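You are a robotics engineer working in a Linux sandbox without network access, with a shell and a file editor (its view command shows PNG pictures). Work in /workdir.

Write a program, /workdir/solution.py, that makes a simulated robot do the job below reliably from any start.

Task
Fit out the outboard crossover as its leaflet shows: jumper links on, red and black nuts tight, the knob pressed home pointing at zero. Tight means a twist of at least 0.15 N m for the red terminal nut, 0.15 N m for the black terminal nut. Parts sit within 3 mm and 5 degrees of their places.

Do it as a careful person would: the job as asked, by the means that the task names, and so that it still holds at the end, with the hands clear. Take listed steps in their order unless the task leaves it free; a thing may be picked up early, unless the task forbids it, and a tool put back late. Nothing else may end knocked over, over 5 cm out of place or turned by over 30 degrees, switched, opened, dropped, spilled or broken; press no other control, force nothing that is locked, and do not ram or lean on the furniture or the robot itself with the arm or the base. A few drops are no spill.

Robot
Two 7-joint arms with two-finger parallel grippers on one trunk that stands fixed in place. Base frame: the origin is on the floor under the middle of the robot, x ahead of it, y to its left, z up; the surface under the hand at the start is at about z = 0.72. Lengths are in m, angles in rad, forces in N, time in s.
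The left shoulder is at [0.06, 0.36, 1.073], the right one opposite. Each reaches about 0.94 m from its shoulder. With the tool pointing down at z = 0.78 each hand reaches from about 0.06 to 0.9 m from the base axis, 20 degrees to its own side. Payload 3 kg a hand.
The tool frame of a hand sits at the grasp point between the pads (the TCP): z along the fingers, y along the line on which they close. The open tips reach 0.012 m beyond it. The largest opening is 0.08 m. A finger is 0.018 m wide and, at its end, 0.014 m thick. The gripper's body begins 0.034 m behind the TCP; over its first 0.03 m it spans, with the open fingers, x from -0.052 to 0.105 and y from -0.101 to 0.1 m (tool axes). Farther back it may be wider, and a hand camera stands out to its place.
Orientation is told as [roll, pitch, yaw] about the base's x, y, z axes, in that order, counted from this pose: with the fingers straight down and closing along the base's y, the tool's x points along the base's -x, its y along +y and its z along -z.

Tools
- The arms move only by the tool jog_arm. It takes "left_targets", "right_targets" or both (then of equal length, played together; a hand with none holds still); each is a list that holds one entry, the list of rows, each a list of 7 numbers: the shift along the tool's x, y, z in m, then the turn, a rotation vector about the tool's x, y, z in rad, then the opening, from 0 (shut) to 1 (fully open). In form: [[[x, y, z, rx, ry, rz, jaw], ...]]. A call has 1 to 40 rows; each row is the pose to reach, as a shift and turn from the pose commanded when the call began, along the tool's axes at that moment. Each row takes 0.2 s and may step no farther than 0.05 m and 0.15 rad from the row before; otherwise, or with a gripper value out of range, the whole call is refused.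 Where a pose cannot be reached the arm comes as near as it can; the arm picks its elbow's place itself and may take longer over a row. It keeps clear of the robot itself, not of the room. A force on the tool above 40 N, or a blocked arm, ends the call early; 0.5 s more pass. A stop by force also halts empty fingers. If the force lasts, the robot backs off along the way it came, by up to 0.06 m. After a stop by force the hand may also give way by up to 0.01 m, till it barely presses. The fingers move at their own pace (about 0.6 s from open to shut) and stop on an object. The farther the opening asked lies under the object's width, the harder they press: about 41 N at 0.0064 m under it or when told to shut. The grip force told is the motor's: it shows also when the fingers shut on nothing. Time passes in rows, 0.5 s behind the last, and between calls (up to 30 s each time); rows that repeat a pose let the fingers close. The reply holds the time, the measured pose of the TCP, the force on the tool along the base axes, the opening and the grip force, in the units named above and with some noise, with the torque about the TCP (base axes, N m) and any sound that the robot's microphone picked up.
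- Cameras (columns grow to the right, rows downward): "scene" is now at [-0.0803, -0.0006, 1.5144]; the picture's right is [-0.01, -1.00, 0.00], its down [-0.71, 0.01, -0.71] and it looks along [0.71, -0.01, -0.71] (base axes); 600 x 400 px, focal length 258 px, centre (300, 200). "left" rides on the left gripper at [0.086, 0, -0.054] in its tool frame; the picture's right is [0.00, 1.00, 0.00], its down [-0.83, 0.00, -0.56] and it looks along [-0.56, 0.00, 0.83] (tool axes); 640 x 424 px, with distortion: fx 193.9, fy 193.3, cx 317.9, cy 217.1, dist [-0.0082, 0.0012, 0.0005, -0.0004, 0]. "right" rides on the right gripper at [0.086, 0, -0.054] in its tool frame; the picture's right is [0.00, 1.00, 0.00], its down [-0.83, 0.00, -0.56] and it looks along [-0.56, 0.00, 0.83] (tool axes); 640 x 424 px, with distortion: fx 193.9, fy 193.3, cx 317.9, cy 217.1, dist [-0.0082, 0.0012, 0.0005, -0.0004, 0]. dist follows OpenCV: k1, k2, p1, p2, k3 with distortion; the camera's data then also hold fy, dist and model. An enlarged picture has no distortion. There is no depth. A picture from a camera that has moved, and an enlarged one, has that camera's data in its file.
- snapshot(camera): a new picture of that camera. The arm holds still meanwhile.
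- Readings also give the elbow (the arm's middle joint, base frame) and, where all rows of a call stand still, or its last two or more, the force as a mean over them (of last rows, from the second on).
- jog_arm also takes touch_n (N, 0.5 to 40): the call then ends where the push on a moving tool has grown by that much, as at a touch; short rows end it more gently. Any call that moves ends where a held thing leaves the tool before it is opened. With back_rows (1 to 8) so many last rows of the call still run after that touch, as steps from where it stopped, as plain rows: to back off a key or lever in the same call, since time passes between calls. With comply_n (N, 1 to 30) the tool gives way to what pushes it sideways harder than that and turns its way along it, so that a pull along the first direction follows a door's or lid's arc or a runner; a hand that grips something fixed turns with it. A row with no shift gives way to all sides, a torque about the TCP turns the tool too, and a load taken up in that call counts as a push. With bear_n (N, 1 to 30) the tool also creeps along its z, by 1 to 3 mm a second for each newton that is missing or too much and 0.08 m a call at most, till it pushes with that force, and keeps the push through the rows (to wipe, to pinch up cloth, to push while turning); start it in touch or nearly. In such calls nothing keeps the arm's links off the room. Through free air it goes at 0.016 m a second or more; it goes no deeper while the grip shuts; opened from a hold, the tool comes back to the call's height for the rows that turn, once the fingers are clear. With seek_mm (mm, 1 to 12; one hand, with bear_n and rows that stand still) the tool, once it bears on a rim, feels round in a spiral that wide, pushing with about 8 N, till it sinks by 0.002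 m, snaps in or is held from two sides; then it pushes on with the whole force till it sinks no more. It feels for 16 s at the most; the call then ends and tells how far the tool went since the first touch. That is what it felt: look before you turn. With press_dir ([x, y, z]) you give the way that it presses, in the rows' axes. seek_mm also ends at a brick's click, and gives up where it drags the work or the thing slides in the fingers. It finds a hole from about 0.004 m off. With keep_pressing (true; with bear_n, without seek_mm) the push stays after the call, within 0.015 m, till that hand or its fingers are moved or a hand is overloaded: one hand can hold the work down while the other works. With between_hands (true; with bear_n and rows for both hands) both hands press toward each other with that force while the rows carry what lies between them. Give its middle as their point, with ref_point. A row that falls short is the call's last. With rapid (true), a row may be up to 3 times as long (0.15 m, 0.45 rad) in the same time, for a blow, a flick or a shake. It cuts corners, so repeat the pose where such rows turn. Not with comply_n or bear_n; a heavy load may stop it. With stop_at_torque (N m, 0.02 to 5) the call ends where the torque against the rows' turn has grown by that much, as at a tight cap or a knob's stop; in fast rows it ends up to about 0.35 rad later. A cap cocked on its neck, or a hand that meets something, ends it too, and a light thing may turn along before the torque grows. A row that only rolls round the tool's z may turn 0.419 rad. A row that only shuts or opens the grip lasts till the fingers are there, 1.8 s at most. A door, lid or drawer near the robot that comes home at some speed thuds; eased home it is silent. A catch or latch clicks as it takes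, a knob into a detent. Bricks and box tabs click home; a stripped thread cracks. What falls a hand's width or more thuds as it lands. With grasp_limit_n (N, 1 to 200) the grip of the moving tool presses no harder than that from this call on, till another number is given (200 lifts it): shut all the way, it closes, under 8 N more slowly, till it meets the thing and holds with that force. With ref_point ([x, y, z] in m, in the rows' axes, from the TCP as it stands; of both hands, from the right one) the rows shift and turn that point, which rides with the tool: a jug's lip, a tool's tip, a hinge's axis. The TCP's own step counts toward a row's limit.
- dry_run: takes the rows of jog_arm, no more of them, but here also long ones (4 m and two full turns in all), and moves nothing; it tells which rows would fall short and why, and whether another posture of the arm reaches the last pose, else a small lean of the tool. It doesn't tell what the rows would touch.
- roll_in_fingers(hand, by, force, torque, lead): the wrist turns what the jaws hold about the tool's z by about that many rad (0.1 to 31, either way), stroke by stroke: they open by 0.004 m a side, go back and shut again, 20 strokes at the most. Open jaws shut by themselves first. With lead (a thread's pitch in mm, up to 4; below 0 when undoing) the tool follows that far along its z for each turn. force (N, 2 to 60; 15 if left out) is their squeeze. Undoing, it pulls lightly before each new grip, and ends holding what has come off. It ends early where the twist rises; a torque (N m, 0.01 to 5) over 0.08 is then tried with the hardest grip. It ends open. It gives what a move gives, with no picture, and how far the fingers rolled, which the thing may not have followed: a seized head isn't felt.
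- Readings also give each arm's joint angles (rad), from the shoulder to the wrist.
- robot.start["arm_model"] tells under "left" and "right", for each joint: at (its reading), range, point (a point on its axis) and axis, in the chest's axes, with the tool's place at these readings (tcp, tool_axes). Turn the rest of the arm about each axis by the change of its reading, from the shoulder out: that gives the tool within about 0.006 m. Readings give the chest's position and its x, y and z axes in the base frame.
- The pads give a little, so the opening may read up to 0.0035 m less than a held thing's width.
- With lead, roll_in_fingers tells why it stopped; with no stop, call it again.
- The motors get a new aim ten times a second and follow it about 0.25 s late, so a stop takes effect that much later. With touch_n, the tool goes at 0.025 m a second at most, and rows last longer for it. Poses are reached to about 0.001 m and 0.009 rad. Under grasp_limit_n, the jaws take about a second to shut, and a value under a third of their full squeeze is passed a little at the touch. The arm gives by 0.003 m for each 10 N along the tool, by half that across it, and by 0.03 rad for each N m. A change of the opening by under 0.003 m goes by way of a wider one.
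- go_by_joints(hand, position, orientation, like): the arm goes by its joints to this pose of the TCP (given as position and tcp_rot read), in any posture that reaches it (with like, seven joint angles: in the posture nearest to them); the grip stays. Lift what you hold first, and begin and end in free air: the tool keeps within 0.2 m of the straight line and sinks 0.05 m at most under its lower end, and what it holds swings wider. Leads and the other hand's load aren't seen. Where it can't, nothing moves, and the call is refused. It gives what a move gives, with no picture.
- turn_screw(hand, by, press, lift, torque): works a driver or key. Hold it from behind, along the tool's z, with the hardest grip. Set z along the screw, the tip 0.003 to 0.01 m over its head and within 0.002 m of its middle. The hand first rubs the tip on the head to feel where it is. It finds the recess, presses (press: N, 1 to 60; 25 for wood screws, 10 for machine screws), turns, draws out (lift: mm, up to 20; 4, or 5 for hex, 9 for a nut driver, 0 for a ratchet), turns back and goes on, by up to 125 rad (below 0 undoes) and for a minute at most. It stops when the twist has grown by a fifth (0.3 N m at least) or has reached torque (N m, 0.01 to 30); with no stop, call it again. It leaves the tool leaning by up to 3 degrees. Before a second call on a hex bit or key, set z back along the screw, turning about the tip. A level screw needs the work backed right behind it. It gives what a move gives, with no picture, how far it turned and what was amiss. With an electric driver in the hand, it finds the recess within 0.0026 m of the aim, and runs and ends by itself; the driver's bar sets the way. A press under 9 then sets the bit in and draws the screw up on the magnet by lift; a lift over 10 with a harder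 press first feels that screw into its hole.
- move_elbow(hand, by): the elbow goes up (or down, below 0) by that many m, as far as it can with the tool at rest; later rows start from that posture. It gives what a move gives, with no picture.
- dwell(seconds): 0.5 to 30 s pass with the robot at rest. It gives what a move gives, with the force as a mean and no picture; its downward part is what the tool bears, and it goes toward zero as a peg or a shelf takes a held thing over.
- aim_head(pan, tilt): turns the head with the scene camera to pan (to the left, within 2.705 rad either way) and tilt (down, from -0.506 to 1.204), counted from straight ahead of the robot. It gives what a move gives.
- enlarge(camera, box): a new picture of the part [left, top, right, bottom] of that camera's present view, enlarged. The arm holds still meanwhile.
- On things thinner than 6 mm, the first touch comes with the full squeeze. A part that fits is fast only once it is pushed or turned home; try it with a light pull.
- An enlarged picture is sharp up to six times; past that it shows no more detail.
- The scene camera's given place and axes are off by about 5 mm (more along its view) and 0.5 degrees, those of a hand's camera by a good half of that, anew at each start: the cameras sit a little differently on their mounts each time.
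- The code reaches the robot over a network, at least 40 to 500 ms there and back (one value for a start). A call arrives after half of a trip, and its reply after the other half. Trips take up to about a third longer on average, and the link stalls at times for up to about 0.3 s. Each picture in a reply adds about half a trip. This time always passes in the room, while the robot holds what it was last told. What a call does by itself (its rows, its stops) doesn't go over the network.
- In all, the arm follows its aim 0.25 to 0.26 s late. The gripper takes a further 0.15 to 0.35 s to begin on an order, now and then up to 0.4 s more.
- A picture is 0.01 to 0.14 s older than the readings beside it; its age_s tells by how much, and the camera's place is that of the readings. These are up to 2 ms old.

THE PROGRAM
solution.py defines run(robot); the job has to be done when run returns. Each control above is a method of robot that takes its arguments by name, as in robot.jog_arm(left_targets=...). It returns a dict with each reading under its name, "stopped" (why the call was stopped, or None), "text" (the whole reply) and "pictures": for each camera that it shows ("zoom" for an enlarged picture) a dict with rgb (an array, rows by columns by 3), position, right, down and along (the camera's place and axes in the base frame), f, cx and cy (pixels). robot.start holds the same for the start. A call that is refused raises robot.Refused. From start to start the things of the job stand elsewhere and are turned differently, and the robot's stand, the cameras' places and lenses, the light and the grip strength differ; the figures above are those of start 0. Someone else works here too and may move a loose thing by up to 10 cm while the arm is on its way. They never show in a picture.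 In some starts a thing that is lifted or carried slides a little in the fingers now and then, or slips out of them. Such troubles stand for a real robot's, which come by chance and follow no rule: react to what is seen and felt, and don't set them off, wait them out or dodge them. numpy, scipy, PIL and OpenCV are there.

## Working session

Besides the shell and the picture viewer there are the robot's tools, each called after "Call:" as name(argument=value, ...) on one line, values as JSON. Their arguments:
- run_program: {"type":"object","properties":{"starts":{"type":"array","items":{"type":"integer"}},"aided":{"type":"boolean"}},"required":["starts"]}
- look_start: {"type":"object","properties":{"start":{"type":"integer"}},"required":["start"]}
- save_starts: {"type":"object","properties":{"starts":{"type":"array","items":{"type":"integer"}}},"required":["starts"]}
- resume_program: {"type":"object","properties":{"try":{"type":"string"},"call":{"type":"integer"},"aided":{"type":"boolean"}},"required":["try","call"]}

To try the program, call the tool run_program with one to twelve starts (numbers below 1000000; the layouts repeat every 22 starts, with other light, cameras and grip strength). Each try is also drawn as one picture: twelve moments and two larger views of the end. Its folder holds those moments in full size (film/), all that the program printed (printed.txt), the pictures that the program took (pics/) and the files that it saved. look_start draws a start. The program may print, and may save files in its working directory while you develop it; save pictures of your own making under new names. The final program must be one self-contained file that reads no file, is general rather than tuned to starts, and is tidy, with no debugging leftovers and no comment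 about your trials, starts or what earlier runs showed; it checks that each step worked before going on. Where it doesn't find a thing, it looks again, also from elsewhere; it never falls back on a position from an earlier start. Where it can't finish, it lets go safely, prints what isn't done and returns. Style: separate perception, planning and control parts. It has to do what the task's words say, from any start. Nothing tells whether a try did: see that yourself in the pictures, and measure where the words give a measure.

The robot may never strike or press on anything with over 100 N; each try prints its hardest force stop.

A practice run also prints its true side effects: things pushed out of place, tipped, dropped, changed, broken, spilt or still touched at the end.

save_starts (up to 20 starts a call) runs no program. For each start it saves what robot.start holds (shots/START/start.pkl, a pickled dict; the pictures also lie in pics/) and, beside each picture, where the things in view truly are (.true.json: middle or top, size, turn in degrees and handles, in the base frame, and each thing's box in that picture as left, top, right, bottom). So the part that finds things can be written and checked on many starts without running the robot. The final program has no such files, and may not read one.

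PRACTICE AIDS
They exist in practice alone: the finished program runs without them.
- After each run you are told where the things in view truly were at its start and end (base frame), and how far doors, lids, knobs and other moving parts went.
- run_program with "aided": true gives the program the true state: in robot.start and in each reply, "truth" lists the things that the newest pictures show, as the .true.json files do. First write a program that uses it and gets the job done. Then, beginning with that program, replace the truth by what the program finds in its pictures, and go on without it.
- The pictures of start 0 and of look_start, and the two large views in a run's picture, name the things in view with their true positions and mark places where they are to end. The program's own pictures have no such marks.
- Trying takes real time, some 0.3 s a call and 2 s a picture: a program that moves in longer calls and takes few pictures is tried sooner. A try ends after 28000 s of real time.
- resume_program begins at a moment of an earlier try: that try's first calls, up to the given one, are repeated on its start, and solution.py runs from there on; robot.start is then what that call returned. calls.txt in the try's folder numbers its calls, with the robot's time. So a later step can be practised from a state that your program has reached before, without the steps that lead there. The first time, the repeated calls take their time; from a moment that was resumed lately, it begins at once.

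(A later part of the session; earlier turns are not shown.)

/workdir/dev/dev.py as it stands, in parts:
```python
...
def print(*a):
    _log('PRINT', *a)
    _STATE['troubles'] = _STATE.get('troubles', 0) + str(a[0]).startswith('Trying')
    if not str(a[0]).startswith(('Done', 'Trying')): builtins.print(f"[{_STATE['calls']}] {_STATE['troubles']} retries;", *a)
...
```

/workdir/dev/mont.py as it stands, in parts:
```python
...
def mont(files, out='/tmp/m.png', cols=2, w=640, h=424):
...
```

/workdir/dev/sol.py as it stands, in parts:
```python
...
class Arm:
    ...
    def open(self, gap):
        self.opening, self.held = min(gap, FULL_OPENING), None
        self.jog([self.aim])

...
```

```bash
cd /workdir/dev; cat > final_check.py <<'P'
import numpy as np
# start: box start (x,y,yaw), box end, links, red nuts, black nuts, knob (true values from the run's reply)
D={
20:((.795,.059,177),(.658,.017,-175),[(.664,.017,5),(.727,.024,5)],[(.729,-.005),(.723,.052)],[(.662,.047),(.667,-.011)],(.598,.016,-175)),
21:((.757,.004,23),(.714,.023,23),[(.709,.021,-157),(.652,-.004,-157)],[(.64,.023),(.663,-.03)],[(.72,-.006),(.697,.047)],(.771,.043,23)),
23:((.742,.013,175),(.693,.021,174),[(.698,.021,174),(.761,.014,-6)],[(.758,-.015),(.763,.043)],[(.696,-.009),(.702,.049)],(.633,.031,175)),
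24:((.707,.042,179),(.658,.026,178),[(.664,.025,178),(.726,.022,177)],[(.727,.052),(.725,-.006)],[(.665,.054),(.663,-.004)],(.598,.032,178)),
27:((.725,.035,-9),(.706,.035,-9),[(.7,.036,171),(.638,.046,-9)],[(.643,.074),(.634,.017)],[(.695,.007),(.705,.064)],(.765,.021,-9)),
28:((.789,.029,-92),(.713,.024,-65),[(.71,.029,-66),(.684,.085,115)],[(.711,.098),(.658,.074)],[(.684,.018),(.737,.042)],(.734,-.032,-66)),
30:((.779,-.044,-7),(.715,-.045,-7),[(.71,-.045,-7),(.648,-.037,173)],[(.645,-.066),(.651,-.008)],[(.706,-.073),(.713,-.016)],(.775,-.056,-7)),
31:((.77,-.078,164),(.72,-.107,163),[(.785,-.127,163),(.726,-.109,-17)],[(.777,-.155),(.794,-.099)],[(.735,-.081),(.718,-.136)],(.664,-.086,163)),
33:((.805,-.048,-14),(.748,-.16,25),[(.743,-.162,-155),(.686,-.19,-156)],[(.674,-.163),(.699,-.215)],[(.755,-.189),(.73,-.136)],(.804,-.138,26)),
35:((.606,.086,-109),(.606,.086,-109),[(.608,.092,71),(.628,.15,70)],[(.656,.141),(.601,.16)],[(.635,.083),(.581,.102)],(.582,.031,-109)),
39:((.578,.047,-85),(.577,.048,-85),[(.576,.054,95),(.571,.115,-85)],[(.542,.112),(.6,.118)],[(.605,.056),(.548,.051)],(.579,-.013,-84)),
40:((.715,-.028,-98),(.699,-.035,-94),[(.699,-.029,-94),(.703,.032,-94)],[(.732,.031),(.674,.035)],[(.67,-.027),(.728,-.031)],(.691,-.095,-94))}
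w=lambda a,p=360:abs((a+p/2)%p-p/2)
for s,(b0,b,L,R,B,K) in D.items():
    a=np.radians(b[2]); M=np.array([[np.cos(a),np.sin(a)],[-np.sin(a),np.cos(a)]])
    loc=lambda p:M@(np.array(p[:2])-b[:2])
    e=lambda ps,sites:max(min(np.hypot(*(loc(p)-q)) for p in ps) for q in sites)
    err=max(e(L,[(-.0682,0),(-.0061,0)]),e(R,[(-.0682,.029),(-.0682,-.029)]),e(B,[(-.0061,.029),(-.0061,-.029)]),e([K],[(.06,-.004)]))
    print(s,f"worst {1000*err:.1f} mm, link {max(w(l[2]-b[2],180) for l in L):.0f} deg, knob {w(K[2]-b[2]):.0f} deg; box slid {100*np.hypot(b[0]-b0[0],b[1]-b0[1]):.1f} cm, turned {w(b[2]-b0[2]):.0f}")
P
python3 final_check.py; cmp ../solution.py ../runs/026_start20/solution.py && echo same-file; ls ../runs/026_start20/pics | grep -v json | head -30 | tr '\n' ' '; cat mont.py
```

```text
20 worst 1.5 mm, link 0 deg, knob 0 deg; box slid 14.3 cm, turned 8
21 worst 0.9 mm, link 0 deg, knob 0 deg; box slid 4.7 cm, turned 0
23 worst 1.2 mm, link 0 deg, knob 1 deg; box slid 5.0 cm, turned 1
24 worst 1.6 mm, link 1 deg, knob 0 deg; box slid 5.2 cm, turned 1
27 worst 0.8 mm, link 0 deg, knob 0 deg; box slid 1.9 cm, turned 0
28 worst 0.8 mm, link 1 deg, knob 1 deg; box slid 7.6 cm, turned 27
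30 worst 1.3 mm, link 0 deg, knob 0 deg; box slid 6.4 cm, turned 0
31 worst 0.8 mm, link 0 deg, knob 0 deg; box slid 5.8 cm, turned 1
33 worst 1.2 mm, link 1 deg, knob 1 deg; box slid 12.6 cm, turned 39
35 worst 0.9 mm, link 1 deg, knob 0 deg; box slid 0.0 cm, turned 0
39 worst 1.4 mm, link 0 deg, knob 1 deg; box slid 0.1 cm, turned 0
40 worst 1.3 mm, link 0 deg, knob 0 deg; box slid 1.7 cm, turned 4
same-file
000_left.png 000_right.png 000_scene.png 006_scene.png 007_zoom.png 008_zoom.png 009_zoom.png 010_zoom.png 015_zoom.png 019_zoom.png 023_zoom.png 029_zoom.png 042_scene.png 043_zoom.png 044_zoom.png 045_zoom.png 046_zoom.png 051_zoom.png 055_zoom.png 059_zoom.png 063_zoom.png 067_zoom.png 081_zoom.png 093_zoom.png 097_zoom.png 100_zoom.png 109_zoom.png 111_zoom.png 119_zoom.png 121_zoom.png import sys, numpy as np
from PIL import Image, ImageDraw
def mont(files, out='/tmp/m.png', cols=2, w=640, h=424):
    ims=[]
    for f in files:
        im=Image.open(f).convert('RGB') if isinstance(f,str) else Image.fromarray(f)
        sc=min(w/im.width,h/im.height); im=im.resize((int(im.width*sc),int(im.height*sc)),Image.LANCZOS)
        c=Image.new('RGB',(w,h)); c.paste(im,(0,0))
        if isinstance(f,str): ImageDraw.Draw(c).text((3,3),'/'.join(f.split('/')[-3::2]),fill=(255,255,0))
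        ims.append(np.array(c))
    while len(ims)%cols: ims.append(np.zeros_like(ims[0]))
    Image.fromarray(np.vstack([np.hstack(ims[i:i+cols]) for i in range(0,len(ims),cols)])).save(out)
if __name__=='__main__':
    cols=int(sys.argv[1]); w=int(sys.argv[2])
    mont(sys.argv[3:],cols=cols,w=w,h=int(w*424/640))
```

View /workdir/runs/026_start20/film.png

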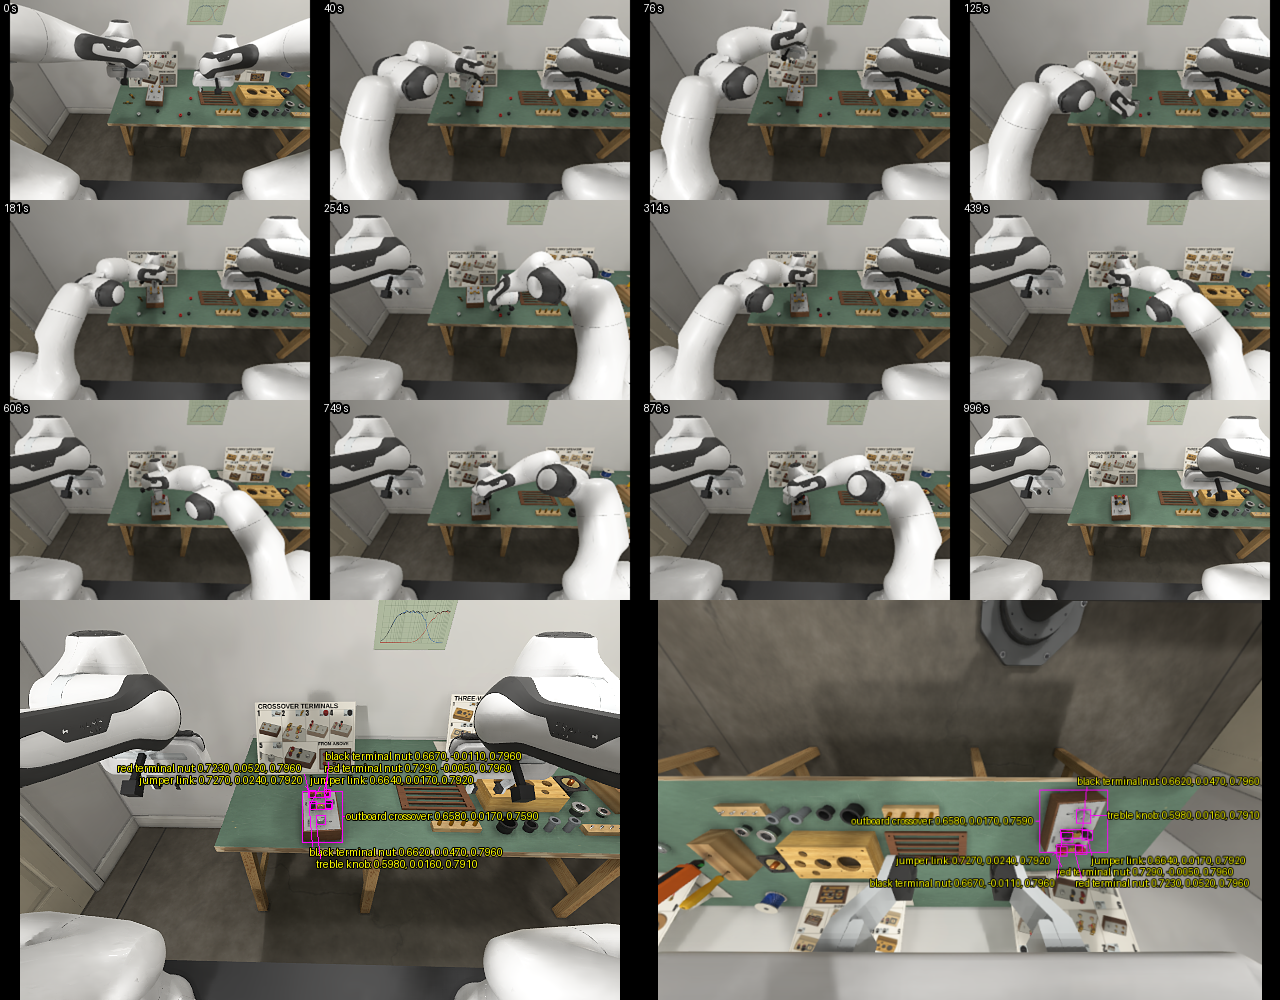

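```bash
cd /workdir/dev; cat > empty.py <<'P'
import glob, numpy as np
from PIL import Image
from mont import mont
out=[]
for s in (20,24,28,30,40):
    d=f'../runs/026_start{s}/pics/'
    scenes=[int(f[-13:-10]) for f in sorted(glob.glob(d+'*_scene.png'))][1:3]
    for n in scenes:
        t=[np.array(Image.open(d+f'{n+k:03d}_zoom.png').convert('RGB')) for k in (1,2,3,4)]
        im=np.vstack([np.hstack(t[:2]),np.hstack(t[2:])]); h,w=im.shape[:2]
        out.append(im[int(.22*h):int(.62*h),int(.22*w):int(.78*w)])
    print(s,scenes)
mont(out,'/tmp/m.png',cols=2,w=560,h=266)
P
python3 empty.py
```

```text
20 [6, 42]
24 [6, 104]
28 [6, 131]
30 [6, 165]
40 [6, 87]
```

View /tmp/m.png

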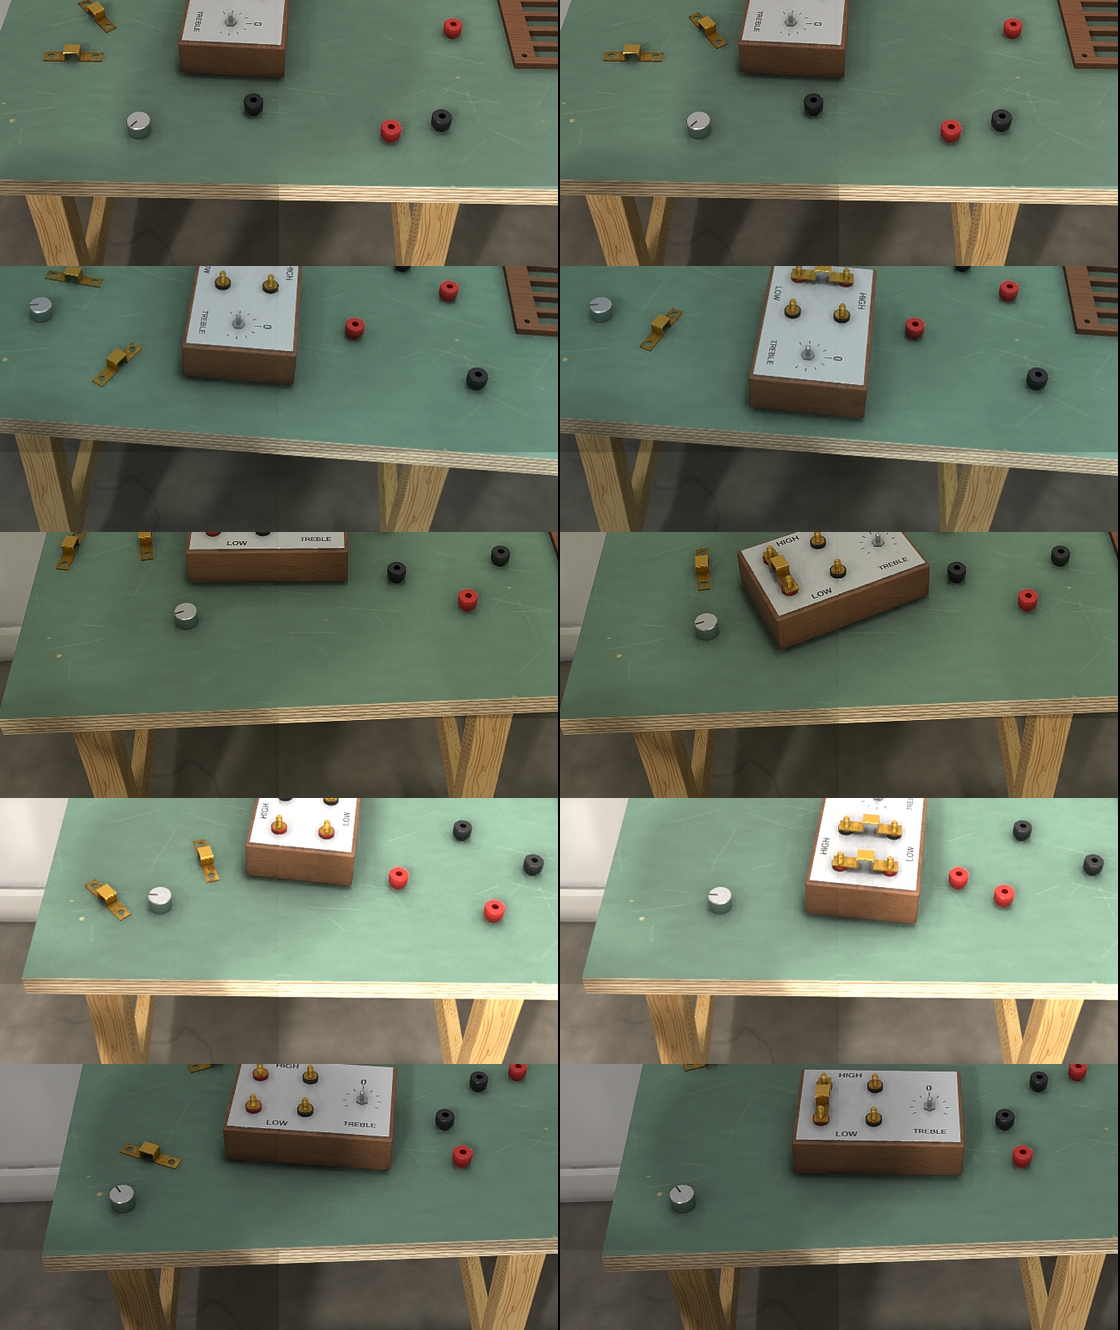

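```bash
cd /workdir/dev; sed -i 's/for s in (20,24,28,30,40)/for s in (40,)/; s/int(.22\*h):int(.62\*h),int(.22\*w):int(.78\*w)/int(.12*h):int(.40*h),int(.26*w):int(.65*w)/' empty.py; python3 empty.py; sed -n 1,12p ../solution.py; tail -8 ../solution.py
```

```text
40 [6, 87]
"""Fits out the outboard crossover: two jumper links, four terminal nuts and the treble knob.

The file has five parts: the things and their measures, perception (pictures to poses),
planning (poses to grasps and routes), control (the arms), and the job that ties them together.
Lengths are in metres, angles in radians, forces in newtons; a pose is a 4 x 4 matrix.
"""
from dataclasses import dataclass, field, replace
from functools import cached_property, partial
from itertools import islice, product

import cv2
import numpy as np


def run(robot):
    job = Job(robot)
    try:
        job.run()
    finally:
        job.finish()
```

View /tmp/m.png

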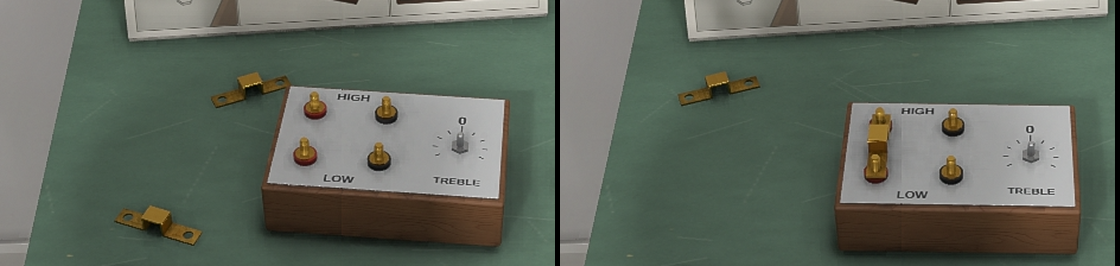

